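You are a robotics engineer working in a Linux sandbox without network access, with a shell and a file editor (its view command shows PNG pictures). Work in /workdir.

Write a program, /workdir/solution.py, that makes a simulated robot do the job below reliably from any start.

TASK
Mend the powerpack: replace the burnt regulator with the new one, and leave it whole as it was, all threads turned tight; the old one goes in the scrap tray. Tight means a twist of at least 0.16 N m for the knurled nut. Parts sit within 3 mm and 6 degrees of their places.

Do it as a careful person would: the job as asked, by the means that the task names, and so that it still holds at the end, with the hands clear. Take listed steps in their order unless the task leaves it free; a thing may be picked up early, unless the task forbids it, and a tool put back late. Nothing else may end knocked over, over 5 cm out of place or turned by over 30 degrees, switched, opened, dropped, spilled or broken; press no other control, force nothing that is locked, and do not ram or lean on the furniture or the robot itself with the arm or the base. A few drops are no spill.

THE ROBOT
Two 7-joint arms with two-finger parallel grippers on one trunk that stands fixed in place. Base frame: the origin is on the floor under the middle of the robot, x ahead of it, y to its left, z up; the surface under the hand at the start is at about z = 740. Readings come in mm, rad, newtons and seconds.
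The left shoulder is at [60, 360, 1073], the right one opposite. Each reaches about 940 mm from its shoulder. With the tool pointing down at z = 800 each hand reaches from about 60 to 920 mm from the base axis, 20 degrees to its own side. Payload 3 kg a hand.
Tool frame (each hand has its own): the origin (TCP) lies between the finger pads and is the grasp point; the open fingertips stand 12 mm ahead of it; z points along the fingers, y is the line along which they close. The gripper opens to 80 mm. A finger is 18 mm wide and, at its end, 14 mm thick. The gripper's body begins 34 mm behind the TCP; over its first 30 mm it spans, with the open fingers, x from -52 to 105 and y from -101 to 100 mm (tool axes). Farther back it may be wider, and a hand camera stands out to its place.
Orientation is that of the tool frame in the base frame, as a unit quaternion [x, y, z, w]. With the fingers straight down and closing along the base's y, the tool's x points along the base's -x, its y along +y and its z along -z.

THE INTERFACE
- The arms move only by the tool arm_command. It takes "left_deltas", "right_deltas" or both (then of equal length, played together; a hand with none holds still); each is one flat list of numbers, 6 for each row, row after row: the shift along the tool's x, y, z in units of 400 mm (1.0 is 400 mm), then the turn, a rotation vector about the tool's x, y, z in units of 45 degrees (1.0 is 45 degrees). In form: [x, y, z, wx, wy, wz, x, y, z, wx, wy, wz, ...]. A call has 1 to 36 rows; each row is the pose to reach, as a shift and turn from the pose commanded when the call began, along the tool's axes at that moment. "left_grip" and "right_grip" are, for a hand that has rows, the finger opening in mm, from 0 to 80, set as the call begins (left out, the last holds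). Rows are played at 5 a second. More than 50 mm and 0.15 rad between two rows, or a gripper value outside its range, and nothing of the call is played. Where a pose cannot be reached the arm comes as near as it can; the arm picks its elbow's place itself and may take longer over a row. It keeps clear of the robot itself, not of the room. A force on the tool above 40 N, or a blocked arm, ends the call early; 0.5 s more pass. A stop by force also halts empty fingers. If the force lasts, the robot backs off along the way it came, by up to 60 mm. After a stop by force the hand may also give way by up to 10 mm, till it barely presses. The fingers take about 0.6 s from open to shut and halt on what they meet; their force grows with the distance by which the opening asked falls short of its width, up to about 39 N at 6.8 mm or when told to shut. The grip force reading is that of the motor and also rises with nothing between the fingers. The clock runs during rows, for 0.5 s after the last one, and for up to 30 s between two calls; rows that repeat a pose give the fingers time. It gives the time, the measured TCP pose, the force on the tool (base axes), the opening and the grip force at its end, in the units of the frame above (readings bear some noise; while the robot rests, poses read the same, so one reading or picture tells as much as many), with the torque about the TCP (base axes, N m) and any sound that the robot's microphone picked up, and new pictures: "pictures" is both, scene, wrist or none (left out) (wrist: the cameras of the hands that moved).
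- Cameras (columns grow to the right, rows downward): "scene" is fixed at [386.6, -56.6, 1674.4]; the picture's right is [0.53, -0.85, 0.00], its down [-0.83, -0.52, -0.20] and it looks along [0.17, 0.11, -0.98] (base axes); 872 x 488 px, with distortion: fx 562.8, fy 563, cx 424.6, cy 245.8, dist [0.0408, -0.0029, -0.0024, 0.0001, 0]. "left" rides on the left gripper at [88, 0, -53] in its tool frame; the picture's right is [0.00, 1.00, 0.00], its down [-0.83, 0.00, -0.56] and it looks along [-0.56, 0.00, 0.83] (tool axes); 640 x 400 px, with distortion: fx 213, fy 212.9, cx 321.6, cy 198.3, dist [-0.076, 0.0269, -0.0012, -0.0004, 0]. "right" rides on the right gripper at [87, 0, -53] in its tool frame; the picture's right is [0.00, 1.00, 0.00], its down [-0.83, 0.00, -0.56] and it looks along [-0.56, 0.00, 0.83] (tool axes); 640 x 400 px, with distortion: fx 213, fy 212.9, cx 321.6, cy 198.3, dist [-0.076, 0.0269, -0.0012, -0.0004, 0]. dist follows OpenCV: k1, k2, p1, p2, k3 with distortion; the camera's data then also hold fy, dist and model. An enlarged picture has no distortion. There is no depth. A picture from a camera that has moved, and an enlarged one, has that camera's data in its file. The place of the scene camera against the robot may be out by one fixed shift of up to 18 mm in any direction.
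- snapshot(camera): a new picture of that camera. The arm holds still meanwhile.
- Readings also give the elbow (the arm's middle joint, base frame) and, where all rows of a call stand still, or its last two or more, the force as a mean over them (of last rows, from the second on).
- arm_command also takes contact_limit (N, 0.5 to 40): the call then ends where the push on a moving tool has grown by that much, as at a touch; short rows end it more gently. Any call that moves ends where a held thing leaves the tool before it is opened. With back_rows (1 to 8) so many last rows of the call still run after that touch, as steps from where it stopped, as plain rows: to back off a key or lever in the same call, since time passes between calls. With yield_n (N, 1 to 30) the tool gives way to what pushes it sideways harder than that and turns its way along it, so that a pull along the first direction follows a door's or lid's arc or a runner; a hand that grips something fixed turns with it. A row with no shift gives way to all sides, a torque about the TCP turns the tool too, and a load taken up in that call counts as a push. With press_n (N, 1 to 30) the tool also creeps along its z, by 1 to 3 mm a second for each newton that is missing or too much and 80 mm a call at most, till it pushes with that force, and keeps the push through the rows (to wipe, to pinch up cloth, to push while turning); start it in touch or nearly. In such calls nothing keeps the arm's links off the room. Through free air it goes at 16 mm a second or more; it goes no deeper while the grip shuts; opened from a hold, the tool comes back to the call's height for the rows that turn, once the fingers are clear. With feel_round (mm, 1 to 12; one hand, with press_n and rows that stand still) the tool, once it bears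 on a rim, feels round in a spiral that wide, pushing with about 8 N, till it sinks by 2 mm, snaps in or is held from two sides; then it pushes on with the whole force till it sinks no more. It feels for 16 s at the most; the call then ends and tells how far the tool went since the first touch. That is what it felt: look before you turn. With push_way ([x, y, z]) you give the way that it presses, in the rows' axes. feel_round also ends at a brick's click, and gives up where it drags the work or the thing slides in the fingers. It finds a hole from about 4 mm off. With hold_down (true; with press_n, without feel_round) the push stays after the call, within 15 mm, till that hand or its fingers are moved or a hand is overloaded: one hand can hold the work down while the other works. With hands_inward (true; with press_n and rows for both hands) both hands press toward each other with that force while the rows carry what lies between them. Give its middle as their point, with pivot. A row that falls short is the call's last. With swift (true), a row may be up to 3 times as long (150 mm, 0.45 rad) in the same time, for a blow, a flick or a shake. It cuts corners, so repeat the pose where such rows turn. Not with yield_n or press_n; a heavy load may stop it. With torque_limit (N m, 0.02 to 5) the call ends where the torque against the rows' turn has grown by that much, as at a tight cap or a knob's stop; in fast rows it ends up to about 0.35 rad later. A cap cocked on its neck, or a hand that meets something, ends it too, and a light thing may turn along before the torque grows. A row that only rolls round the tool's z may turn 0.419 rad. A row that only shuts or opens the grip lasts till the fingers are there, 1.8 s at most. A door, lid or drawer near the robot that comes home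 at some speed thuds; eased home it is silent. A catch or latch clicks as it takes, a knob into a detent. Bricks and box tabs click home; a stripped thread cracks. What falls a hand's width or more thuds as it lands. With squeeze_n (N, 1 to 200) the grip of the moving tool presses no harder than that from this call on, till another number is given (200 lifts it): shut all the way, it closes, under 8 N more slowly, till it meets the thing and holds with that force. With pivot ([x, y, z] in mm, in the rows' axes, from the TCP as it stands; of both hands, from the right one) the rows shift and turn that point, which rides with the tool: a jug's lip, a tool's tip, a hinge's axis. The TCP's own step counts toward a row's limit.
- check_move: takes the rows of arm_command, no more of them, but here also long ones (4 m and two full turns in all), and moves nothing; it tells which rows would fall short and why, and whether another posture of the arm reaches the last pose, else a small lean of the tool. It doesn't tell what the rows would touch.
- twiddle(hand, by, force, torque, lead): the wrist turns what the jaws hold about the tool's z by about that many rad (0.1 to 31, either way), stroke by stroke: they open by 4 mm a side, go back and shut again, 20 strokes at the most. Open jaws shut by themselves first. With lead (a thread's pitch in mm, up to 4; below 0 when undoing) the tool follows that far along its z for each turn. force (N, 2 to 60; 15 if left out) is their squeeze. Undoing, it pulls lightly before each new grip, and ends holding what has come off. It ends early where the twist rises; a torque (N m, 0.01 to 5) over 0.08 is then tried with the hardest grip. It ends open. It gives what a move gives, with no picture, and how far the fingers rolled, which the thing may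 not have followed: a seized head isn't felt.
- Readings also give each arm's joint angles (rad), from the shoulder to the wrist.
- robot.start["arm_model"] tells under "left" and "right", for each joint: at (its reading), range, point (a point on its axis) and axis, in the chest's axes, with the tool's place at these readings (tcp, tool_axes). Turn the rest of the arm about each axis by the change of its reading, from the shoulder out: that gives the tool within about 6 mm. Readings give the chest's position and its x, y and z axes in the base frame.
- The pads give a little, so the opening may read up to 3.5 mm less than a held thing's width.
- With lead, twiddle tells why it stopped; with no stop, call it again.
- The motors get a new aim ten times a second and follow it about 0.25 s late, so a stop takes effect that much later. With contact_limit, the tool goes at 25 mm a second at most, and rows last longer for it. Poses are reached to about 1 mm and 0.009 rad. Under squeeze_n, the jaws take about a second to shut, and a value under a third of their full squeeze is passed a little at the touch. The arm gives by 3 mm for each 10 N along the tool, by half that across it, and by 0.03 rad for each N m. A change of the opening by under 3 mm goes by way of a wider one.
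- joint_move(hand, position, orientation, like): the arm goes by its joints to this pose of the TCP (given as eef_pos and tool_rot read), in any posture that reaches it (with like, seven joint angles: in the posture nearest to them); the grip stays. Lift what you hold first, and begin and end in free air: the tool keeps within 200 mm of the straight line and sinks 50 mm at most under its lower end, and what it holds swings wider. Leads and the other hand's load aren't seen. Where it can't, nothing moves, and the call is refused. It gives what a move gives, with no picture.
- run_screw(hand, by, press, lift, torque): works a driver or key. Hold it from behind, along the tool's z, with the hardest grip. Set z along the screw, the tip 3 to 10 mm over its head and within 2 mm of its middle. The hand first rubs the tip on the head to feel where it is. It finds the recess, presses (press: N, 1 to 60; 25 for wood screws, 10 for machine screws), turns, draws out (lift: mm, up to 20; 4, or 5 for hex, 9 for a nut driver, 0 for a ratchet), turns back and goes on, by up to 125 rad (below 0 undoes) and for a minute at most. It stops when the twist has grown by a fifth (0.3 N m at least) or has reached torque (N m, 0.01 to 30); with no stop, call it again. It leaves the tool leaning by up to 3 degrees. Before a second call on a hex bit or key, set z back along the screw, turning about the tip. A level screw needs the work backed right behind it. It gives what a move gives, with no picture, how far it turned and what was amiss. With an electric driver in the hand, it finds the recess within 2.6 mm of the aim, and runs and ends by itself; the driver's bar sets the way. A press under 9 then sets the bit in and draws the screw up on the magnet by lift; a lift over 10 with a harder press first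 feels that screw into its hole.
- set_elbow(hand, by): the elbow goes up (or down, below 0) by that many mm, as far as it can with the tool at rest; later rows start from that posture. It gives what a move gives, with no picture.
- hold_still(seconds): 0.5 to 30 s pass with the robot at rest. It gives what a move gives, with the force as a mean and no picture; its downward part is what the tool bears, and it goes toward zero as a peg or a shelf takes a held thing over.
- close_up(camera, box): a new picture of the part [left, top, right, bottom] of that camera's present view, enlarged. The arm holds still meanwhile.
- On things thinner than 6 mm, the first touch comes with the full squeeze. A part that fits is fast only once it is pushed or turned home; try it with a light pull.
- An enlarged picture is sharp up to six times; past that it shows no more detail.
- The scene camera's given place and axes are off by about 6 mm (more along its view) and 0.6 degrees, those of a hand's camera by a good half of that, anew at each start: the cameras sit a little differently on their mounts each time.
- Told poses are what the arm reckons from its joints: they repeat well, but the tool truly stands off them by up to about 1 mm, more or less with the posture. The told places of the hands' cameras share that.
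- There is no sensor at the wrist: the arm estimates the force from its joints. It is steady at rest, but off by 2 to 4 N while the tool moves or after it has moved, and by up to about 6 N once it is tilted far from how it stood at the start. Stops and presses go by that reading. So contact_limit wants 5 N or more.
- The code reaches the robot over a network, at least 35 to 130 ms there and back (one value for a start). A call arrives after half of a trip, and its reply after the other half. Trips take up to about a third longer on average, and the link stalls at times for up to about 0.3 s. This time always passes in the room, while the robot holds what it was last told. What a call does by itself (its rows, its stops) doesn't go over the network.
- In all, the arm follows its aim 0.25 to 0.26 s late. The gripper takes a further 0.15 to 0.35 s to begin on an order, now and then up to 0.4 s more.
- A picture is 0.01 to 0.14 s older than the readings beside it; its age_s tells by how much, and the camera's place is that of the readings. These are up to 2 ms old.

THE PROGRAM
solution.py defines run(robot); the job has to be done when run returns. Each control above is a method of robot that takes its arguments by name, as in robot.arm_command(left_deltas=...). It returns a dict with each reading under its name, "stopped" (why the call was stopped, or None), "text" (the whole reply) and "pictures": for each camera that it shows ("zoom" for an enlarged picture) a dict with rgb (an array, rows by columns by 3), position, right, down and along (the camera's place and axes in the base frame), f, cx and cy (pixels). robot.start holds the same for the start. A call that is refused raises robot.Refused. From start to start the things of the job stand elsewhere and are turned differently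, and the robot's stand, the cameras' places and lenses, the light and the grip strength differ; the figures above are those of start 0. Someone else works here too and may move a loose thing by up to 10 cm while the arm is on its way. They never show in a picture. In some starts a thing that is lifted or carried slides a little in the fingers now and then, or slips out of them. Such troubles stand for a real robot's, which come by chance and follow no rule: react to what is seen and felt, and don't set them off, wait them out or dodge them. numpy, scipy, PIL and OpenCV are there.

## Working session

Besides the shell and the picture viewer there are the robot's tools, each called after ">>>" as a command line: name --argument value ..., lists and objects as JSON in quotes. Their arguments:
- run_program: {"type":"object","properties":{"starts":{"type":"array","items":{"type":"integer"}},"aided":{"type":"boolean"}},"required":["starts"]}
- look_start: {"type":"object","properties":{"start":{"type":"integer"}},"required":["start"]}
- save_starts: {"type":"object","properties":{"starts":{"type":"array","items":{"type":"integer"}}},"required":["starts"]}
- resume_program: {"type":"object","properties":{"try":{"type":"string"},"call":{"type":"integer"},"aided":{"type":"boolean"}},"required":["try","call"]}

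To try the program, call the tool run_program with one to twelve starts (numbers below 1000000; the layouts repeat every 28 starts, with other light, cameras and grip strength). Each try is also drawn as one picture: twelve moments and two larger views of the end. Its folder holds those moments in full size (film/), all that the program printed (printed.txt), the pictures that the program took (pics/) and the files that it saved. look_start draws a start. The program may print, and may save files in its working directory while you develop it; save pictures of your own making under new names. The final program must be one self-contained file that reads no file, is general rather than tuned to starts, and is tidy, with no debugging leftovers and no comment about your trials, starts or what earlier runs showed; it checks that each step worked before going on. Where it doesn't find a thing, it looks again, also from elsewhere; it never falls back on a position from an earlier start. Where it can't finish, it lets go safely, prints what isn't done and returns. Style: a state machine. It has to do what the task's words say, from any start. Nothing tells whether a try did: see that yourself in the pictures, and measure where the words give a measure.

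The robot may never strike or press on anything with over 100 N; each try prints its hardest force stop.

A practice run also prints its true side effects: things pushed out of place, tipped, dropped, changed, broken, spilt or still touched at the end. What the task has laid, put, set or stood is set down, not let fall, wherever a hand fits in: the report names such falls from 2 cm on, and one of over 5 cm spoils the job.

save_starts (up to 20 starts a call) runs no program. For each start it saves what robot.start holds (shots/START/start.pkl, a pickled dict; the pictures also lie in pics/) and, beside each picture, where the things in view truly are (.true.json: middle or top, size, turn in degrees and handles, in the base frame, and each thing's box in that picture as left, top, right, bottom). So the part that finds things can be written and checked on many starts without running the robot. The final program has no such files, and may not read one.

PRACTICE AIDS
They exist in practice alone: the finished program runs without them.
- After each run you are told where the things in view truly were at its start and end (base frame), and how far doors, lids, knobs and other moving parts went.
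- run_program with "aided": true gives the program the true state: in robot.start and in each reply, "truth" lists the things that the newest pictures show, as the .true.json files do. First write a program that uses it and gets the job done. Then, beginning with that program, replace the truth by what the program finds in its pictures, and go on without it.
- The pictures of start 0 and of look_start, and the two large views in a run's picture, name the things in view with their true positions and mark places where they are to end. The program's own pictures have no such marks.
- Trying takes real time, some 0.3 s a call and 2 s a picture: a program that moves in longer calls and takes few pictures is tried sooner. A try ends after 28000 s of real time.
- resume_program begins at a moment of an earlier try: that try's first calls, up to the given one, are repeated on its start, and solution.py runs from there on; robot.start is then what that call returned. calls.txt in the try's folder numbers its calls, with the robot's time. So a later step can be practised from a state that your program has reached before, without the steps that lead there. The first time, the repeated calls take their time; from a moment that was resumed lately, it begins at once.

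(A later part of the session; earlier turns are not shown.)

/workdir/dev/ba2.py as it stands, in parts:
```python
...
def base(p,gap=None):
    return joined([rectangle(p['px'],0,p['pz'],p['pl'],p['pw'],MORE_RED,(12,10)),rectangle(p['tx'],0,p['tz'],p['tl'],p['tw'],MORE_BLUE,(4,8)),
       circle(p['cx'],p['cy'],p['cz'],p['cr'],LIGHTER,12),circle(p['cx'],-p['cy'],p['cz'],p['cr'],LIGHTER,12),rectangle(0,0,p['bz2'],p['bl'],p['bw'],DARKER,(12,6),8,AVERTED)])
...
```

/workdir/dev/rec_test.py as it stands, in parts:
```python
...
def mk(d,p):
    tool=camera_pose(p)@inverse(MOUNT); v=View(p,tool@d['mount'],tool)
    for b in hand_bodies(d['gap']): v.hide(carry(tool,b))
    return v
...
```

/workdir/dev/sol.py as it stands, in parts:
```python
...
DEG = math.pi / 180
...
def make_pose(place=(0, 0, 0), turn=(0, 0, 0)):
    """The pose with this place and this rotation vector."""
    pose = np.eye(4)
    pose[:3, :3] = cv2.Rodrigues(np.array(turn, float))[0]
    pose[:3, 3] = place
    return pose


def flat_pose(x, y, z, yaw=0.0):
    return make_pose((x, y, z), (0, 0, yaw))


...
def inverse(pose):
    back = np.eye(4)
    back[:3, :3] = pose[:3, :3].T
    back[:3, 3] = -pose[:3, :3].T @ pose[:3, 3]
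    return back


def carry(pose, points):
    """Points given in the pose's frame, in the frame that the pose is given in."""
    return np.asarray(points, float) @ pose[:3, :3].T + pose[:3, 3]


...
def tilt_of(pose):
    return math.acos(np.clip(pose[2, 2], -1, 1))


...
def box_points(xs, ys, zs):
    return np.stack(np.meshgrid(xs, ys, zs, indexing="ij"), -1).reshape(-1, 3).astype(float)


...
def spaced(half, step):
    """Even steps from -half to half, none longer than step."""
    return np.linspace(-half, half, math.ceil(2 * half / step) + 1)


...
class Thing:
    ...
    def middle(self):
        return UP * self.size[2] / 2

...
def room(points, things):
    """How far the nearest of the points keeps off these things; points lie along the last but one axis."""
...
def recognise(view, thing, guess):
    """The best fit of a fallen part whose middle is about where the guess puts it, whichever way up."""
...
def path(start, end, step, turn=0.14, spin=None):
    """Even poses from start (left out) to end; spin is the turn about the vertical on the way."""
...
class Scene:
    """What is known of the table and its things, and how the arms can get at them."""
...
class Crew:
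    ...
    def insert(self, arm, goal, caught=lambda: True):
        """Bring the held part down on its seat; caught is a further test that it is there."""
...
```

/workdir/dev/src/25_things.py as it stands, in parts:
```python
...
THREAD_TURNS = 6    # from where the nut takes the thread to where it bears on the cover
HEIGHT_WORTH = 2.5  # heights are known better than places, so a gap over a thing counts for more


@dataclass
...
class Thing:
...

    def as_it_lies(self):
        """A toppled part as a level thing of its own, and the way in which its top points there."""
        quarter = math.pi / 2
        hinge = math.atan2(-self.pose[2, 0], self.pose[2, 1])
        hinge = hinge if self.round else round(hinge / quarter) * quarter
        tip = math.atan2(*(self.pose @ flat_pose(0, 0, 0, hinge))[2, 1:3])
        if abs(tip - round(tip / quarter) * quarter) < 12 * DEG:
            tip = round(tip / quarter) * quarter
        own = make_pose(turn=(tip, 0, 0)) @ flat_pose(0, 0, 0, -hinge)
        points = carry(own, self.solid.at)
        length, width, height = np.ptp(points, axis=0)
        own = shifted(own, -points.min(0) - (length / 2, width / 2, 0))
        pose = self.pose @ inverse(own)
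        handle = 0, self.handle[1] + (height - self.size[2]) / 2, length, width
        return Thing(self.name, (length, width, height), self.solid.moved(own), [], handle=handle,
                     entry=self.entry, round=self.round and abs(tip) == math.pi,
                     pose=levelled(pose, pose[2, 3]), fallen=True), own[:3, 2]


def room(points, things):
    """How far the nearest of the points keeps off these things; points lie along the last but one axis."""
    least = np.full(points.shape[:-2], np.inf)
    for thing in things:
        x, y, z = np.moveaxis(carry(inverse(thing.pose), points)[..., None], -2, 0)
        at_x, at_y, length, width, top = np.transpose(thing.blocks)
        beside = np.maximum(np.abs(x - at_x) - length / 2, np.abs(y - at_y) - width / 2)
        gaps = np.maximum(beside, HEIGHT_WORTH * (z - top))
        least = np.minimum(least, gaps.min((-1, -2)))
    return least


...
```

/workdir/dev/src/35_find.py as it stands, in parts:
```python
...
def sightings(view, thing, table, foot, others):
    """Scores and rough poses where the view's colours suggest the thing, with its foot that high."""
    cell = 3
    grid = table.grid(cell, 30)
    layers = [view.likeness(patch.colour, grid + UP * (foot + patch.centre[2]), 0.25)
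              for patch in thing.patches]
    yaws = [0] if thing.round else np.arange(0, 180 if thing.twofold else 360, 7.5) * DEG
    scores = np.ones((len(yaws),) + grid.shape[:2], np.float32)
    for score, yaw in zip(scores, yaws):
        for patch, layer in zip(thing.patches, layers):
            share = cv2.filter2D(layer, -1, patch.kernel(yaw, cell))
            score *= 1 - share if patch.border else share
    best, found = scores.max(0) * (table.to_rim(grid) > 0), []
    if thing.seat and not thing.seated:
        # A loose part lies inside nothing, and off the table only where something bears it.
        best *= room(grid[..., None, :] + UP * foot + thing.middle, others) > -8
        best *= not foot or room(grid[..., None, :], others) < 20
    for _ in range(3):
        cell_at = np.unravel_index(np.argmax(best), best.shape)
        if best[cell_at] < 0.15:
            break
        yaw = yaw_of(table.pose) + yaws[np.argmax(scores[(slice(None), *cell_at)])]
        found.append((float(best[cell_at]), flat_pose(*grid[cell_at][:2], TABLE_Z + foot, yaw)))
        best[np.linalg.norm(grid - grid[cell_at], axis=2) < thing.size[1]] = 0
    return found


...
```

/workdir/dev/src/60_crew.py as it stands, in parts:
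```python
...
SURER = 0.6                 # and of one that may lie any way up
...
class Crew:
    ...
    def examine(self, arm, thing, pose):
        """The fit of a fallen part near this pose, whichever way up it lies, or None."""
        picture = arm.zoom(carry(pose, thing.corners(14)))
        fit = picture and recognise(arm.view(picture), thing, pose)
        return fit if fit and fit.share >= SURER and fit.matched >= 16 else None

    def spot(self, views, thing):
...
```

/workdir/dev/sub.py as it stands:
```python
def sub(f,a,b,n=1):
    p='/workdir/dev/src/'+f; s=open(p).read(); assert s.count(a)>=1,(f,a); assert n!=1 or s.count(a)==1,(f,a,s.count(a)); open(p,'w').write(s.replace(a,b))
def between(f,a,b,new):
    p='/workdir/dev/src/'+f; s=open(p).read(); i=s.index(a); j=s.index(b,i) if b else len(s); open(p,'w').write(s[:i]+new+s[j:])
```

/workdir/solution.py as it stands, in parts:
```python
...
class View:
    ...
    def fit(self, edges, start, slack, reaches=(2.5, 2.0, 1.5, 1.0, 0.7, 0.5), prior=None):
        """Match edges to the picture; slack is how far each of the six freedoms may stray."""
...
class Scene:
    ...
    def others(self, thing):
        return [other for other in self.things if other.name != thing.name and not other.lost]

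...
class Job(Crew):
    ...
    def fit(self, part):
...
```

```bash
cd /workdir; cat dev/rec_test.py | head -40; for k in knu hea new bur; do timeout 140 python3 dev/rec_test.py $k 2>&1 | tail -14; done
```

```text
import sys; sys.path.insert(0,'/workdir/dev')
import pickle,glob,time
from multiprocessing import Pool
from sol import *
cv2.setNumThreads(1)
def mk(d,p):
    tool=camera_pose(p)@inverse(MOUNT); v=View(p,tool@d['mount'],tool)
    for b in hand_bodies(d['gap']): v.hide(carry(tool,b))
    return v
def one(f):
    d=pickle.load(open(f,'rb')); sc=Scene([]); th={t.name:t for t in sc.things}[d['thing']]
    if th.solid is None: return None
    t=d['truth'][th.name]; c=np.array(t['centre']); table=Table(*d['table'])
    wide,zoom=mk(d,d['wide']),mk(d,d['pic']); [setattr(x,'pose',d['poses'][x.name][0]) or setattr(x,'lost',d['poses'][x.name][2]) for x in sc.things]; th.seated=False; th.fallen=True; t0=time.time()
    found=[(s,g) for foot in sc.heights(th) for s,g in sightings(wide,th,table,foot,sc.others(th))]
    found.sort(key=lambda x:-x[0]); cam=wide.pose[:3,3]
    def ray(g):
        u=carry(g,UP*th.size[2]/2)-cam; u/=np.linalg.norm(u); return np.linalg.norm(np.cross(c-cam,u))
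    near=[(k,s,g) for k,(s,g) in enumerate(found) if ray(g)<25]
    if not near: return dict(f=f,name=th.name,tilt=t['tilt'],msg='NOSIGHT '+str([(round(s,2),round(ray(g))) for s,g in found])+' inner %.2f'%wide.likeness(th.patches[0].colour,c+box_points(spaced(8,2),spaced(8,2),[0])).mean(),ok=False,dist=np.linalg.norm(c-cam),insight=bool(wide.in_sight(wide.pixels(c))))
    fits=[recognise(zoom,th,g) for k,s,g in near]; b=max(fits,key=lambda x:x.merit)
    e=carry(b.pose,UP*th.size[2]/2)-c; tl=tilt_of(b.pose)/DEG
    ok=abs(tl-t['tilt'])<15 and np.linalg.norm(e)<12 and b.share>=.5
    img=d['pic']['rgb'][...,::-1].copy(); sh,n,_,fo,good=zoom.find_edges(th.solid,b.pose,0.5); good=good>.025
    for a,g in zip(zoom.pixels(carry(b.pose,th.solid.at[sh])),good): cv2.circle(img,tuple(a.round().astype(int)),3,(0,255,0) if g else (0,0,255),-1)
    cv2.putText(img,f[14:-4],(4,24),0,0.8,(0,255,255),2)
    return dict(f=f,name=th.name,tilt=t['tilt'],ok=ok,dist=np.linalg.norm(c-cam),img=cv2.resize(img,(400,250)),insight=True,share=b.share,
      msg='rank %d score %.2f ray %.0f | tilt %.0f err %s %d/%d | %s %.1fs'%(near[0][0],near[0][1],ray(near[0][2]),tl,np.round(e),b.matched,b.shown,[(round(x.merit),round(tilt_of(x.pose)/DEG)) for x in fits],time.time()-t0))
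if __name__=='__main__':
    fs=sorted(glob.glob('runs/0[2-9]*/fall_'+(sys.argv[1] if len(sys.argv)>1 else '')+'*.pkl'))
    R=[r for r in Pool(2).map(one,fs) if r and r['insight']]
    for n in sorted({r['name'] for r in R}):
        for up in (True,False):
            for close in (True,False):
                q=[r for r in R if r['name']==n and (r['tilt']<6)==up and (r['dist']<235)==close]
                print(n,'upright' if up else 'toppled','close' if close else 'far',sum(r['ok'] for r in q),'/',len(q),'share',np.round(np.percentile([r['share'] for r in q if r['ok']] or [0],[0,10,50]),2))
    bad=[r for r in R if not r['ok']]
    for r in bad[:40]: print(r['f'][14:-4],r['tilt'],'d%.0f'%r['dist'],r['msg'])
    ims=[r['img'] for r in (bad if len(sys.argv)<3 else [r for r in R if r['tilt']>6][::int(sys.argv[2])]) if 'img' in r][:16]
    while len(ims)%4: ims.append(ims[0]*0)
knurled nut upright close 25 / 25 share [0.79 0.81 0.85]
knurled nut upright far 22 / 22 share [0.77 0.77 0.83]
knurled nut toppled close 40 / 42 share [0.6  0.74 0.81]
knurled nut toppled far 16 / 16 share [0.69 0.76 0.81]
2/fall_knu_236 90 d173 rank 0 score 1.00 ray 2 | tilt 39 err [-3.  4.  4.] 29/48 | [(-6, 98), (4, 39), (3, 52)] 1.9s
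22/fall_knu_163 144 d173 rank 1 score 0.98 ray 1 | tilt 25 err [-1. -0. -3.] 38/48 | [(14, 28), (15, 25)] 1.4s
heat sink upright close 10 / 11 share [0.7  0.77 0.91]
heat sink upright far 7 / 8 share [0.72 0.76 0.82]
heat sink toppled close 15 / 15 share [0.69 0.81 0.89]
heat sink toppled far 4 / 4 share [0.81 0.83 0.88]
9/fall_hea_399 0 d154 rank 4 score 0.56 ray 16 | tilt 176 err [-23.  10.  23.] 37/71 | [(0, 175), (7, 176)] 3.2s
9/fall_hea_402 0 d268 rank 0 score 0.74 ray 3 | tilt 14 err [ 1.  9. 23.] 89/154 | [(23, 14), (22, 93)] 3.2s
new regulator upright close 14 / 15 share [0.85 0.85 0.93]
new regulator upright far 9 / 9 share [0.83 0.85 0.89]
new regulator toppled close 11 / 11 share [0.88 0.9  0.93]
new regulator toppled far 4 / 4 share [0.9  0.9  0.92]
7/fall_new_375 0 d168 rank 0 score 0.71 ray 15 | tilt 5 err [ 59.  63. -51.] 28/65 | [(-4, 25), (-5, 177), (-1, 88), (-5, 176), (2, 5)] 5.4s
burnt regulator upright close 16 / 16 share [0.67 0.72 0.8 ]
burnt regulator upright far 24 / 24 share [0.8  0.82 0.85]
burnt regulator toppled close 5 / 6 share [0.74 0.78 0.87]
burnt regulator toppled far 2 / 2 share [0.76 0.78 0.85]
7/fall_bur_277 20 d220 rank 2 score 0.55 ray 7 | tilt 162 err [0. 4. 4.] 19/34 | [(-2, 21), (3, 162), (2, 156)] 3.8s
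```

```bash
cd /workdir; cat dev/ex_test.py; grep -n "#27[0-9] " runs/023_start37/log.txt | cut -c1-220
```

```text
import sys; sys.path.insert(0,'/workdir/dev')
from rec_test import *
def ex(f):
    d=pickle.load(open(f,'rb')); sc=Scene([]); th={t.name:t for t in sc.things}[d['thing']]
    t=d['truth'][th.name]; c=np.array(t['centre']); v=mk(d,d['pic']); t0=time.time()
    b=recognise(v,th,d['pose']); u=carry(d['pose'],th.middle)-v.pose[:3,3]; u/=np.linalg.norm(u)
    img=d['pic']['rgb'][...,::-1].copy(); sh,n,_,fo,good=v.find_edges(th.solid,b.pose,0.5); good=good>.025
    for a,g in zip(v.pixels(carry(b.pose,th.solid.at[sh])),good): cv2.circle(img,tuple(a.round().astype(int)),3,(0,255,0) if g else (0,0,255),-1)
    cv2.putText(img,f[14:-4],(4,24),0,0.8,(0,255,255),2)
    return dict(f=f,name=th.name,ray=np.linalg.norm(np.cross(c-v.pose[:3,3],u)),err=np.linalg.norm(carry(b.pose,th.middle)-c),tilt=tilt_of(b.pose)/DEG,true=t['tilt'],share=b.share,shown=b.shown,merit=b.merit,img=cv2.resize(img,(400,250)),t=time.time()-t0,col=np.round(lookup(v.colours,v.pixels(c[None]))[0],2))
if __name__=='__main__':
    R=Pool(2).map(ex,sorted(glob.glob(sys.argv[1])))
    for r in R:
        if r['ray']<25 or r['share']>.55: print(r['f'][5:-4],r['name'][:6],'ray %.0f err %.0f tilt %.0f/%d share %.2f/%d merit %.0f %.1fs'%tuple(r[k] for k in('ray','err','tilt','true','share','shown','merit','t')),r['col'] if r['ray']<25 else 'FALSE')
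    print(len(R),'pictures')
    ims=[r['img'] for r in R if r['ray']<25 or r['share']>.6][:16]
    while len(ims)%4: ims.append(ims[0]*0)
    if ims: cv2.imwrite('view/m.png',np.vstack([np.hstack(ims[k:k+4]) for k in range(0,len(ims),4)]))
297: 375.6 #270 load new regulator share 1.00/61 step [0.0 0.0 -0.0] [0.1 0.0 -0.0] ERR [-0.5 0.7 0.4] yaw 0.2 tilt 0.3/0
298: 380.9 #271   r 22 {'contact_limit': 9} [448.8 -428.8 778.9] yaw -42 F [0.3 0.0 1.6] Tz 0.09 gap 33.4 22.2  STOP stopped in row 22 (right hand): the force on the tool changed by as much as was asked; the ['stops so f
299: 380.9 #271 lower new regulator height -0.3 off [-0.1 0.2 -0.3 0.0 0.1 -0.1]
300: 380.9 #272 load new regulator share 0.80/61 step [-0.1 -0.0 0.0] [-0.0 0.1 -0.0] ERR [-0.5 0.4 -0.2] yaw 0.2 tilt 0.1/0
301: 382.6 #273   r 1 {'right_grip': 42.0} [448.9 -428.9 778.9] yaw -42 F [0.0 0.0 0.8] Tz 0.12 gap 42.5 0.0   ['stops so far: 1']
302: 384.1 #274   r 3 {'contact_limit': 10} [448.4 -429.1 800.4] yaw -42 F [1.5 0.2 -1.0] Tz 0.00 gap 42.5 0.1   ['stops so far: 1']
303: 385.1 #275   r 2 {} [448.1 -428.4 848.5] yaw -42 F [1.0 -0.4 0.1] Tz -0.05 gap 42.5 0.1   ['stops so far: 1']
304: 385.1 #276 glance new regulator share 0.89/75  step [-0.3 -0.1 0.6] -0.1 ERR [-0.6 0.5 0.7] yaw 0.2 tilt 0.2/0  REL [0.17 0.29 0.57 -0.14 0.08 -0.12]
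305: 385.1 #276 ===== FIT_SINK turns 6.00 real 549
306: 385.1 #278 examine heat sink None TRUE 0 [767.0, -528.0, 751.0]
307: 385.1 #279 examine heat sink None TRUE 0 [767.0, -528.0, 751.0]
```

View /workdir/view/m.png

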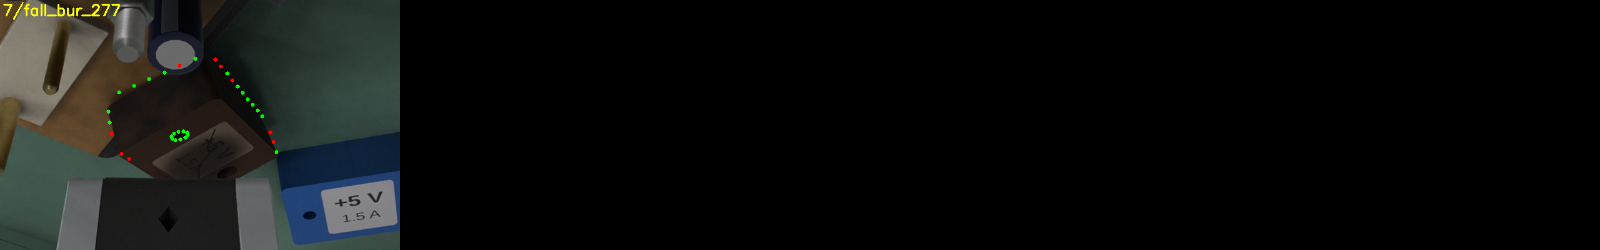

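```bash
cd /workdir; python3 dev/ex_test.py 'runs/023_start37/ex_2[78]*.pkl'
```

```text
023_start37/ex_278 heat s ray 266 err 272 tilt 89/0 share 0.87/38 merit 18 2.4s FALSE
023_start37/ex_279 heat s ray 266 err 272 tilt 90/0 share 0.84/38 merit 16 1.8s FALSE
023_start37/ex_280 heat s ray 285 err 285 tilt 90/0 share 0.67/42 merit 9 1.9s FALSE
9 pictures
```

View /workdir/view/m.png

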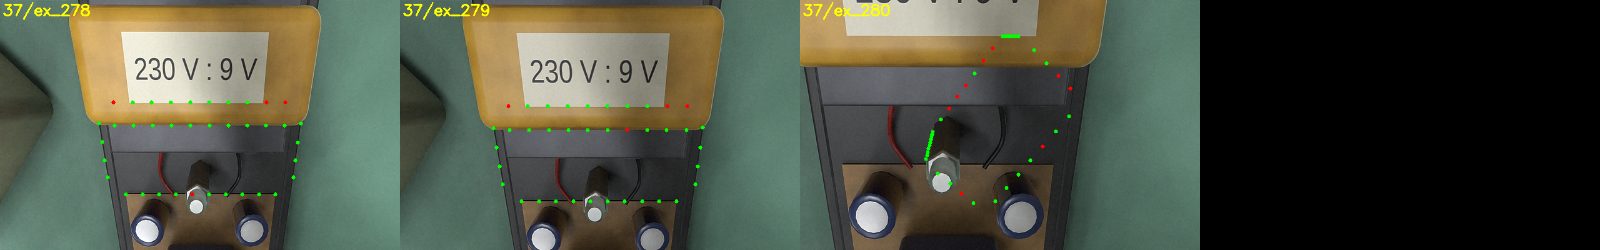

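```bash
cd /workdir; cat > /tmp/pl.py <<'E'
import sys; sys.path.insert(0,'/workdir/dev')
from rec_test import *
def ex(f):
    d=pickle.load(open(f,'rb')); sc=Scene([]); th={t.name:t for t in sc.things}[d['thing']]
    if th.solid is None or 'powerpack base' not in d['truth']: return None
    t=d['truth'][th.name]; c=np.array(t['centre']); v=mk(d,d['pic'])
    tb=d['truth']['powerpack base']; sc.base.pose=flat_pose(*tb['centre'][:2],740,tb['yaw']*DEG)
    g=d['pose'] if 'ex_' in f else make_pose(c-th.middle)
    if np.linalg.norm(carry(g,th.middle)[:2]-tb['centre'][:2])>110: return None
    b=recognise(v,th,g)
    if b.share<0.6: return None
    l,w,h=th.size
    core=box_points(spaced(l/2-5,7),spaced(w/2-5,7),[5,h/2,h-5])
    return f[5:-4],th.name[:6],'err %.0f'%np.linalg.norm(carry(b.pose,th.middle)-c),'tilt %.0f/%d'%(tilt_of(b.pose)/DEG,t['tilt']),'%.2f %.0f'%(b.share,b.merit),'mid',np.round(carry(inverse(sc.base.pose)@b.pose,th.middle)),'room mid %.0f core %.0f'%(room(carry(b.pose,th.middle[None]),[sc.base]),room(carry(b.pose,core),[sc.base])),'guess %.0f'%room(carry(g,th.middle[None]),[sc.base])
if __name__=='__main__':
    for r in Pool(2).map(ex,sorted(glob.glob('runs/023*/ex_*.pkl'))+sorted(glob.glob('runs/022*/fall_*.pkl'))):
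        if r: print(*r)
E
timeout 560 python3 /tmp/pl.py
```

```text
023_start29/ex_266 heat s err 279 tilt 162/0 0.62 10 mid [ 50. -59.  22.] room mid 15 core -3 guess 4
023_start31/ex_229 heat s err 301 tilt 85/90 0.63 2 mid [-73.  -4.  46.] room mid 1 core -13 guess 1
023_start31/ex_319 heat s err 295 tilt 153/90 0.72 9 mid [-69. -11.  53.] room mid -3 core -17 guess 1
023_start37/ex_278 heat s err 272 tilt 89/0 0.87 18 mid [-28.   2.  56.] room mid -3 core -10 guess -2
023_start37/ex_279 heat s err 272 tilt 90/0 0.84 16 mid [-29.   2.  56.] room mid -3 core -11 guess -9
023_start37/ex_280 heat s err 285 tilt 90/0 0.67 9 mid [-17.  15.  15.] room mid -7 core -43 guess -18
022_start0/fall_bur_308 burnt  err 1 tilt 1/0 0.67 24 mid [46.  1. 28.] room mid -2 core -2 guess -2
022_start0/fall_bur_311 burnt  err 2 tilt 1/0 0.85 41 mid [45.  0. 29.] room mid -3 core -3 guess -2
022_start0/fall_hea_449 heat s err 2 tilt 4/0 0.69 44 mid [ 32. -77.  13.] room mid 33 core 11 guess 35
022_start0/fall_hea_452 heat s err 2 tilt 1/0 0.84 59 mid [ 31. -79.  14.] room mid 35 core 13 guess 35
022_start0/fall_hea_471 heat s err 2 tilt 1/0 0.93 78 mid [ 30. -78.  14.] room mid 34 core 13 guess 33
022_start0/fall_hea_474 heat s err 2 tilt 1/0 0.84 59 mid [ 30. -78.  14.] room mid 34 core 13 guess 33
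022_start0/fall_hea_482 heat s err 2 tilt 1/0 0.94 79 mid [ 30. -78.  14.] room mid 34 core 13 guess 33
022_start0/fall_hea_485 heat s err 2 tilt 1/0 0.82 57 mid [ 30. -78.  14.] room mid 34 core 12 guess 33
022_start0/fall_knu_190 knurle err 1 tilt 179/180 0.75 20 mid [-47.  23.  73.] room mid 28 core 21 guess 28
022_start0/fall_knu_193 knurle err 1 tilt 179/180 0.77 23 mid [-48.  23.  73.] room mid 29 core 20 guess 28
022_start0/fall_knu_196 knurle err 0 tilt 179/180 0.82 23 mid [-47.  23.  72.] room mid 28 core 19 guess 28
022_start0/fall_knu_199 knurle err 3 tilt 178/180 0.84 24 mid [-45.  23.  75.] room mid 26 core 19 guess 28
022_start0/fall_new_407 new re err 1 tilt 1/0 0.85 41 mid [47.  0. 29.] room mid -3 core -3 guess -3
022_start0/fall_new_410 new re err 1 tilt 0/0 0.86 42 mid [45. -1. 29.] room mid -2 core -3 guess -3
022_start0/fall_new_428 new re err 1 tilt 0/0 0.85 41 mid [47.  0. 28.] room mid -3 core -3 guess -3
022_start0/fall_new_431 new re err 1 tilt 0/0 0.89 45 mid [45. -1. 29.] room mid -2 core -2 guess -3
022_start1/fall_bur_260 burnt  err 0 tilt 0/0 0.77 32 mid [46.  1. 29.] room mid -2 core -2 guess -2
022_start1/fall_bur_263 burnt  err 1 tilt 0/0 0.85 40 mid [45.  0. 29.] room mid -3 core -3 guess -2
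022_start10/fall_bur_250 burnt  err 1 tilt 0/0 0.84 38 mid [45.  0. 29.] room mid -3 core -3 guess -2
022_start10/fall_bur_253 burnt  err 1 tilt 0/0 0.85 40 mid [45. -0. 29.] room mid -3 core -3 guess -2
022_start10/fall_bur_264 burnt  err 0 tilt 1/0 0.73 29 mid [45.  1. 29.] room mid -2 core -3 guess -2
022_start10/fall_bur_267 burnt  err 1 tilt 1/0 0.89 44 mid [44.  1. 29.] room mid -2 core -2 guess -2
022_start10/fall_bur_287 burnt  err 1 tilt 0/0 0.87 40 mid [45. -0. 29.] room mid -3 core -3 guess -3
022_start10/fall_bur_290 burnt  err 1 tilt 0/0 0.83 39 mid [45. -1. 29.] room mid -2 core -2 guess -3
022_start13/fall_knu_120 knurle err 2 tilt 1/0 0.88 23 mid [-16.   0.  78.] room mid 16 core 9 guess 15
022_start13/fall_knu_123 knurle err 1 tilt 0/0 0.83 21 mid [-15.   0.  77.] room mid 12 core 6 guess 15
022_start13/fall_knu_147 knurle err 2 tilt 1/0 0.85 21 mid [-16.   0.  76.] room mid 10 core 3 guess 10
022_start13/fall_knu_150 knurle err 1 tilt 3/0 0.83 20 mid [-15.  -1.  76.] room mid 11 core 4 guess 10
022_start15/fall_knu_120 knurle err 1 tilt 1/0 0.88 23 mid [-15.  -0.  77.] room mid 13 core 6 guess 15
022_start15/fall_knu_123 knurle err 1 tilt 2/0 0.85 22 mid [-14.  -1.  77.] room mid 14 core 7 guess 15
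022_start15/fall_knu_147 knurle err 1 tilt 1/0 0.90 23 mid [-14.  -1.  78.] room mid 15 core 9 guess 15
022_start15/fall_knu_150 knurle err 1 tilt 2/0 0.79 18 mid [-14.  -2.  78.] room mid 16 core 8 guess 15
022_start15/fall_knu_174 knurle err 1 tilt 1/0 0.90 23 mid [-14.  -1.  76.] room mid 10 core 3 guess 10
022_start15/fall_knu_177 knurle err 2 tilt 1/0 0.77 17 mid [-14.  -2.  77.] room mid 12 core 6 guess 10
022_start2/fall_knu_215 knurle err 0 tilt 90/90 0.76 19 mid [ 8. 17. 77.] room mid 17 core 10 guess 17
022_start2/fall_knu_218 knurle err 1 tilt 90/90 0.73 17 mid [ 8. 17. 76.] room mid 17 core 10 guess 17
022_start2/fall_knu_221 knurle err 5 tilt 90/90 0.63 7 mid [ 6. 15. 81.] room mid 23 core 8 guess 17
022_start2/fall_knu_224 knurle err 1 tilt 90/90 0.77 19 mid [ 9. 18. 78.] room mid 18 core 10 guess 17
022_start2/fall_knu_230 knurle err 1 tilt 90/90 0.81 19 mid [ 9. 18. 78.] room mid 18 core 10 guess 17
022_start2/fall_knu_233 knurle err 1 tilt 89/90 0.71 16 mid [ 8. 18. 77.] room mid 17 core 10 guess 17
022_start2/fall_knu_239 knurle err 1 tilt 90/90 0.74 17 mid [ 9. 18. 77.] room mid 18 core 10 guess 17
022_start22/fall_knu_119 knurle err 2 tilt 145/144 0.84 23 mid [ 9. -1. 76.] room mid 18 core 12 guess 17
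022_start22/fall_knu_122 knurle err 4 tilt 144/144 0.71 16 mid [11. -0. 75.] room mid 20 core 12 guess 17
022_start22/fall_knu_125 knurle err 1 tilt 143/144 0.87 26 mid [ 8. -1. 79.] room mid 17 core 9 guess 17
022_start22/fall_knu_128 knurle err 1 tilt 145/144 0.78 24 mid [ 8. -1. 77.] room mid 17 core 10 guess 17
022_start22/fall_knu_137 knurle err 2 tilt 142/144 0.86 24 mid [ 8. -1. 80.] room mid 20 core 11 guess 17
022_start22/fall_knu_140 knurle err 2 tilt 143/144 0.68 14 mid [ 9. -1. 77.] room mid 18 core 11 guess 17
022_start22/fall_knu_143 knurle err 1 tilt 144/144 0.83 23 mid [ 8. -1. 78.] room mid 17 core 10 guess 17
022_start22/fall_knu_146 knurle err 4 tilt 144/144 0.70 17 mid [ 9. -3. 81.] room mid 22 core 12 guess 17
022_start22/fall_knu_157 knurle err 1 tilt 143/144 0.77 20 mid [10. -1. 79.] room mid 19 core 10 guess 18
022_start22/fall_knu_160 knurle err 8 tilt 144/144 0.79 21 mid [ 4. -4. 83.] room mid 29 core 12 guess 18
022_start22/fall_knu_163 knurle err 4 tilt 30/144 0.81 14 mid [11. -1. 75.] room mid 20 core 12 guess 18
022_start22/fall_knu_166 knurle err 1 tilt 145/144 0.76 22 mid [ 9. -1. 77.] room mid 18 core 10 guess 18
022_start22/fall_knu_182 knurle err 2 tilt 178/180 0.87 20 mid [ 74. -59.   9.] room mid 15 core 5 guess 14
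022_start22/fall_knu_185 knurle err 0 tilt 179/180 0.81 24 mid [ 75. -58.   7.] room mid 14 core 5 guess 14
022_start22/fall_knu_188 knurle err 3 tilt 178/180 0.84 23 mid [ 73. -58.  10.] room mid 14 core 6 guess 14
022_start22/fall_knu_191 knurle err 1 tilt 178/180 0.74 19 mid [ 75. -59.   8.] room mid 15 core 5 guess 14
022_start25/fall_knu_119 knurle err 1 tilt 50/48 0.85 22 mid [ 11. -12.  75.] room mid 20 core 14 guess 20
022_start25/fall_knu_122 knurle err 5 tilt 49/48 0.83 21 mid [12. -9. 73.] room mid 21 core 15 guess 20
022_start25/fall_knu_125 knurle err 2 tilt 51/48 0.85 21 mid [ 12. -11.  74.] room mid 21 core 15 guess 20
022_start25/fall_knu_144 knurle err 2 tilt 52/48 0.85 20 mid [ 12. -12.  75.] room mid 21 core 15 guess 20
022_start25/fall_knu_147 knurle err 5 tilt 48/48 0.88 23 mid [12. -8. 73.] room mid 21 core 14 guess 20
022_start25/fall_knu_150 knurle err 1 tilt 49/48 0.83 20 mid [ 11. -12.  76.] room mid 20 core 14 guess 20
022_start25/fall_knu_153 knurle err 0 tilt 48/48 0.70 16 mid [ 11. -12.  76.] room mid 20 core 13 guess 20
022_start25/fall_knu_157 knurle err 6 tilt 48/48 0.61 10 mid [ 13. -15.  81.] room mid 22 core 15 guess 20
022_start25/fall_knu_160 knurle err 5 tilt 48/48 0.85 21 mid [12. -8. 72.] room mid 21 core 13 guess 20
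022_start25/fall_knu_163 knurle err 3 tilt 47/48 0.81 19 mid [ 12. -12.  74.] room mid 21 core 14 guess 20
022_start25/fall_knu_166 knurle err 1 tilt 48/48 0.72 17 mid [ 11. -12.  75.] room mid 20 core 13 guess 20
022_start25/fall_knu_170 knurle err 0 tilt 48/48 0.74 18 mid [ 11. -12.  76.] room mid 20 core 13 guess 20
022_start25/fall_knu_173 knurle err 5 tilt 49/48 0.85 22 mid [12. -8. 72.] room mid 21 core 15 guess 20
022_start25/fall_knu_176 knurle err 1 tilt 50/48 0.81 19 mid [ 11. -12.  76.] room mid 20 core 13 guess 20
022_start25/fall_knu_179 knurle err 1 tilt 48/48 0.76 19 mid [ 11. -12.  75.] room mid 20 core 13 guess 20
022_start3/fall_bur_269 burnt  err 1 tilt 0/0 0.87 42 mid [  0. -79.   8.] room mid 35 core 16 guess 36
022_start3/fall_bur_272 burnt  err 1 tilt 1/0 0.83 37 mid [ -0. -79.   8.] room mid 35 core 16 guess 36
022_start3/fall_bur_278 burnt  err 1 tilt 0/0 0.82 37 mid [ -0. -79.   8.] room mid 35 core 16 guess 36
022_start3/fall_bur_281 burnt  err 1 tilt 0/0 0.82 36 mid [ -0. -79.   8.] room mid 35 core 16 guess 36
022_start3/fall_bur_285 burnt  err 1 tilt 0/0 0.83 37 mid [  0. -79.   8.] room mid 35 core 16 guess 36
022_start3/fall_bur_288 burnt  err 1 tilt 0/0 0.82 37 mid [ -0. -80.   8.] room mid 36 core 16 guess 36
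022_start3/fall_hea_415 heat s err 0 tilt 0/0 0.91 71 mid [47. -0. 48.] room mid 8 core -3 guess 8
022_start3/fall_hea_418 heat s err 2 tilt 0/0 0.83 65 mid [46.  1. 47.] room mid 5 core -2 guess 8
022_start3/fall_hea_442 heat s err 1 tilt 180/180 0.80 35 mid [48. 85. 11.] room mid 41 core 26 guess 40
022_start3/fall_hea_445 heat s err 2 tilt 180/180 0.95 44 mid [47. 85. 10.] room mid 41 core 27 guess 40
022_start3/fall_hea_448 heat s err 1 tilt 180/180 0.86 37 mid [48. 85. 11.] room mid 41 core 26 guess 40
022_start3/fall_hea_451 heat s err 1 tilt 180/180 0.88 37 mid [48. 85. 11.] room mid 41 core 26 guess 40
022_start3/fall_knu_156 knurle err 1 tilt 1/0 0.92 25 mid [-15.   1.  78.] room mid 15 core 8 guess 15
022_start3/fall_knu_159 knurle err 2 tilt 1/0 0.81 20 mid [-15.   2.  77.] room mid 13 core 6 guess 15
022_start3/fall_knu_181 knurle err 1 tilt 1/0 0.81 20 mid [-15.   0.  78.] room mid 15 core 8 guess 15
022_start3/fall_knu_184 knurle err 2 tilt 2/0 0.83 20 mid [-15.   1.  77.] room mid 13 core 6 guess 15
022_start3/fall_new_339 new re err 1 tilt 13/13 0.93 49 mid [48. -7. 50.] room mid 12 core -1 guess 10
022_start3/fall_new_342 new re err 1 tilt 13/13 0.93 49 mid [48. -7. 50.] room mid 12 core -1 guess 10
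022_start3/fall_new_345 new re err 1 tilt 14/13 0.93 49 mid [48. -7. 50.] room mid 12 core -1 guess 10
022_start3/fall_new_348 new re err 1 tilt 13/13 0.95 50 mid [49. -7. 50.] room mid 12 core -1 guess 10
022_start3/fall_new_370 new re err 1 tilt 0/0 0.86 41 mid [46.  1. 29.] room mid -2 core -2 guess -2
022_start3/fall_new_373 new re err 1 tilt 0/0 0.89 45 mid [45.  1. 29.] room mid -2 core -2 guess -2
022_start5/fall_knu_202 knurle err 1 tilt 1/0 0.81 19 mid [-15.  -1.  78.] room mid 14 core 8 guess 15
022_start5/fall_knu_205 knurle err 1 tilt 2/0 0.79 19 mid [-15.  -1.  78.] room mid 16 core 9 guess 15
022_start5/fall_knu_229 knurle err 2 tilt 1/0 0.83 20 mid [-15.  -1.  77.] room mid 13 core 7 guess 15
022_start5/fall_knu_232 knurle err 2 tilt 1/0 0.79 19 mid [-15.  -1.  79.] room mid 17 core 10 guess 15
022_start5/fall_new_408 new re err 1 tilt 0/0 0.87 42 mid [46. -1. 29.] room mid -2 core -2 guess -3
022_start5/fall_new_411 new re err 2 tilt 0/0 0.88 44 mid [45. -2. 29.] room mid -1 core -2 guess -3
022_start5/fall_new_438 new re err 1 tilt 20/20 0.96 51 mid [47. 57. 18.] room mid 13 core 2 guess 14
022_start5/fall_new_441 new re err 1 tilt 20/20 0.90 46 mid [47. 58. 18.] room mid 14 core 2 guess 14
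022_start5/fall_new_444 new re err 1 tilt 20/20 0.96 51 mid [47. 58. 18.] room mid 14 core 2 guess 14
022_start5/fall_new_447 new re err 1 tilt 20/20 0.98 53 mid [48. 58. 18.] room mid 14 core 2 guess 14
022_start7/fall_bur_254 burnt  err 1 tilt 0/0 0.89 43 mid [47. -1. 29.] room mid -2 core -3 guess -3
022_start7/fall_bur_257 burnt  err 1 tilt 0/0 0.88 44 mid [46. -0. 29.] room mid -3 core -3 guess -3
022_start7/fall_bur_280 burnt  err 1 tilt 20/20 0.92 48 mid [48. 57. 18.] room mid 13 core 3 guess 12
022_start7/fall_bur_283 burnt  err 1 tilt 20/20 0.84 40 mid [48. 56. 18.] room mid 12 core 3 guess 12
022_start7/fall_bur_286 burnt  err 1 tilt 20/20 0.90 44 mid [47. 56. 18.] room mid 12 core 2 guess 12
022_start7/fall_bur_308 burnt  err 1 tilt 0/0 0.83 38 mid [40. 78.  8.] room mid 34 core 10 guess 34
022_start7/fall_bur_311 burnt  err 1 tilt 0/0 0.80 37 mid [40. 78.  9.] room mid 34 core 10 guess 34
022_start7/fall_knu_144 knurle err 0 tilt 180/180 0.86 26 mid [-39. -28.  72.] room mid 23 core 18 guess 23
022_start7/fall_knu_147 knurle err 4 tilt 178/180 0.84 24 mid [-40. -29.  75.] room mid 24 core 17 guess 23
022_start7/fall_knu_150 knurle err 2 tilt 179/180 0.84 25 mid [-40. -29.  73.] room mid 24 core 19 guess 23
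022_start7/fall_knu_153 knurle err 1 tilt 179/180 0.81 22 mid [-40. -28.  72.] room mid 23 core 16 guess 23
022_start7/fall_knu_178 knurle err 1 tilt 179/180 0.79 22 mid [-39. -28.  72.] room mid 23 core 17 guess 23
022_start7/fall_knu_181 knurle err 0 tilt 179/180 0.79 22 mid [-39. -28.  72.] room mid 23 core 16 guess 23
022_start7/fall_knu_184 knurle err 2 tilt 179/180 0.84 24 mid [-40. -29.  73.] room mid 24 core 17 guess 23
022_start7/fall_knu_187 knurle err 1 tilt 178/180 0.79 22 mid [-40. -28.  72.] room mid 23 core 17 guess 23
022_start7/fall_knu_191 knurle err 1 tilt 179/180 0.77 21 mid [-40. -28.  72.] room mid 23 core 16 guess 23
022_start7/fall_knu_194 knurle err 1 tilt 179/180 0.81 23 mid [-39. -27.  71.] room mid 22 core 17 guess 23
022_start7/fall_knu_197 knurle err 1 tilt 179/180 0.82 24 mid [-40. -28.  73.] room mid 23 core 18 guess 23
022_start7/fall_knu_200 knurle err 1 tilt 179/180 0.79 21 mid [-40. -28.  72.] room mid 23 core 17 guess 23
022_start7/fall_new_375 new re err 0 tilt 0/0 0.86 27 mid [-41.  -9.  64.] room mid 17 core 5 guess 18
022_start7/fall_new_378 new re err 1 tilt 0/0 0.93 49 mid [-41.  -9.  65.] room mid 19 core 4 guess 18
022_start9/fall_hea_399 heat s err 1 tilt 0/0 0.88 69 mid [46.  0. 32.] room mid -3 core -3 guess -3
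022_start9/fall_hea_402 heat s err 1 tilt 4/0 0.66 35 mid [46.  1. 31.] room mid -2 core -3 guess -3
022_start9/fall_hea_421 heat s err 0 tilt 18/18 0.88 66 mid [47. -3. 52.] room mid 17 core 3 guess 18
022_start9/fall_hea_424 heat s err 1 tilt 19/18 0.81 56 mid [47. -2. 51.] room mid 16 core 1 guess 18
022_start9/fall_hea_427 heat s err 1 tilt 18/18 0.89 70 mid [47. -3. 53.] room mid 19 core 4 guess 18
022_start9/fall_hea_430 heat s err 1 tilt 18/18 0.95 74 mid [47. -3. 52.] room mid 18 core 3 guess 18
022_start9/fall_knu_127 knurle err 1 tilt 1/0 0.85 21 mid [-15.  -0.  78.] room mid 15 core 8 guess 15
022_start9/fall_knu_130 knurle err 0 tilt 1/0 0.88 23 mid [-15.   1.  78.] room mid 15 core 9 guess 15
```

```bash
cd /workdir/dev; cat > /tmp/e3.py <<'E'
import sys; sys.path.insert(0,'/workdir/dev')
from sub import *
sub('25_things.py','''    def as_it_lies(self):''','''    def core(self):
        """Points well inside the thing."""
        return box_points(*(spaced(extent / 2 - 5, 7) for extent in self.size)) + self.middle

    def as_it_lies(self):''')
sub('25_things.py','''def room(points, things):''','''def room(points, things):''')
sub('25_things.py','''so a gap over a thing counts for more
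''','''so a gap over a thing counts for more
INSIDE = -7.0       # the room of a point that surely lies inside a thing
''')
sub('35_find.py','others) > -8','others) > INSIDE')
sub('60_crew.py','''        return fit if fit and fit.share >= SURER and fit.matched >= 16 else None
''','''        sound = fit and fit.share >= SURER and fit.matched >= 16
        return fit if sound and room(carry(fit.pose, thing.core()), self.scene.others(thing)) > INSIDE else None
''')
E
python3 /tmp/e3.py; cd /workdir; python3 dev/build.py hook; python3 -c "import ast;ast.parse(open('solution.py').read())"
```

```text
(no output)
```

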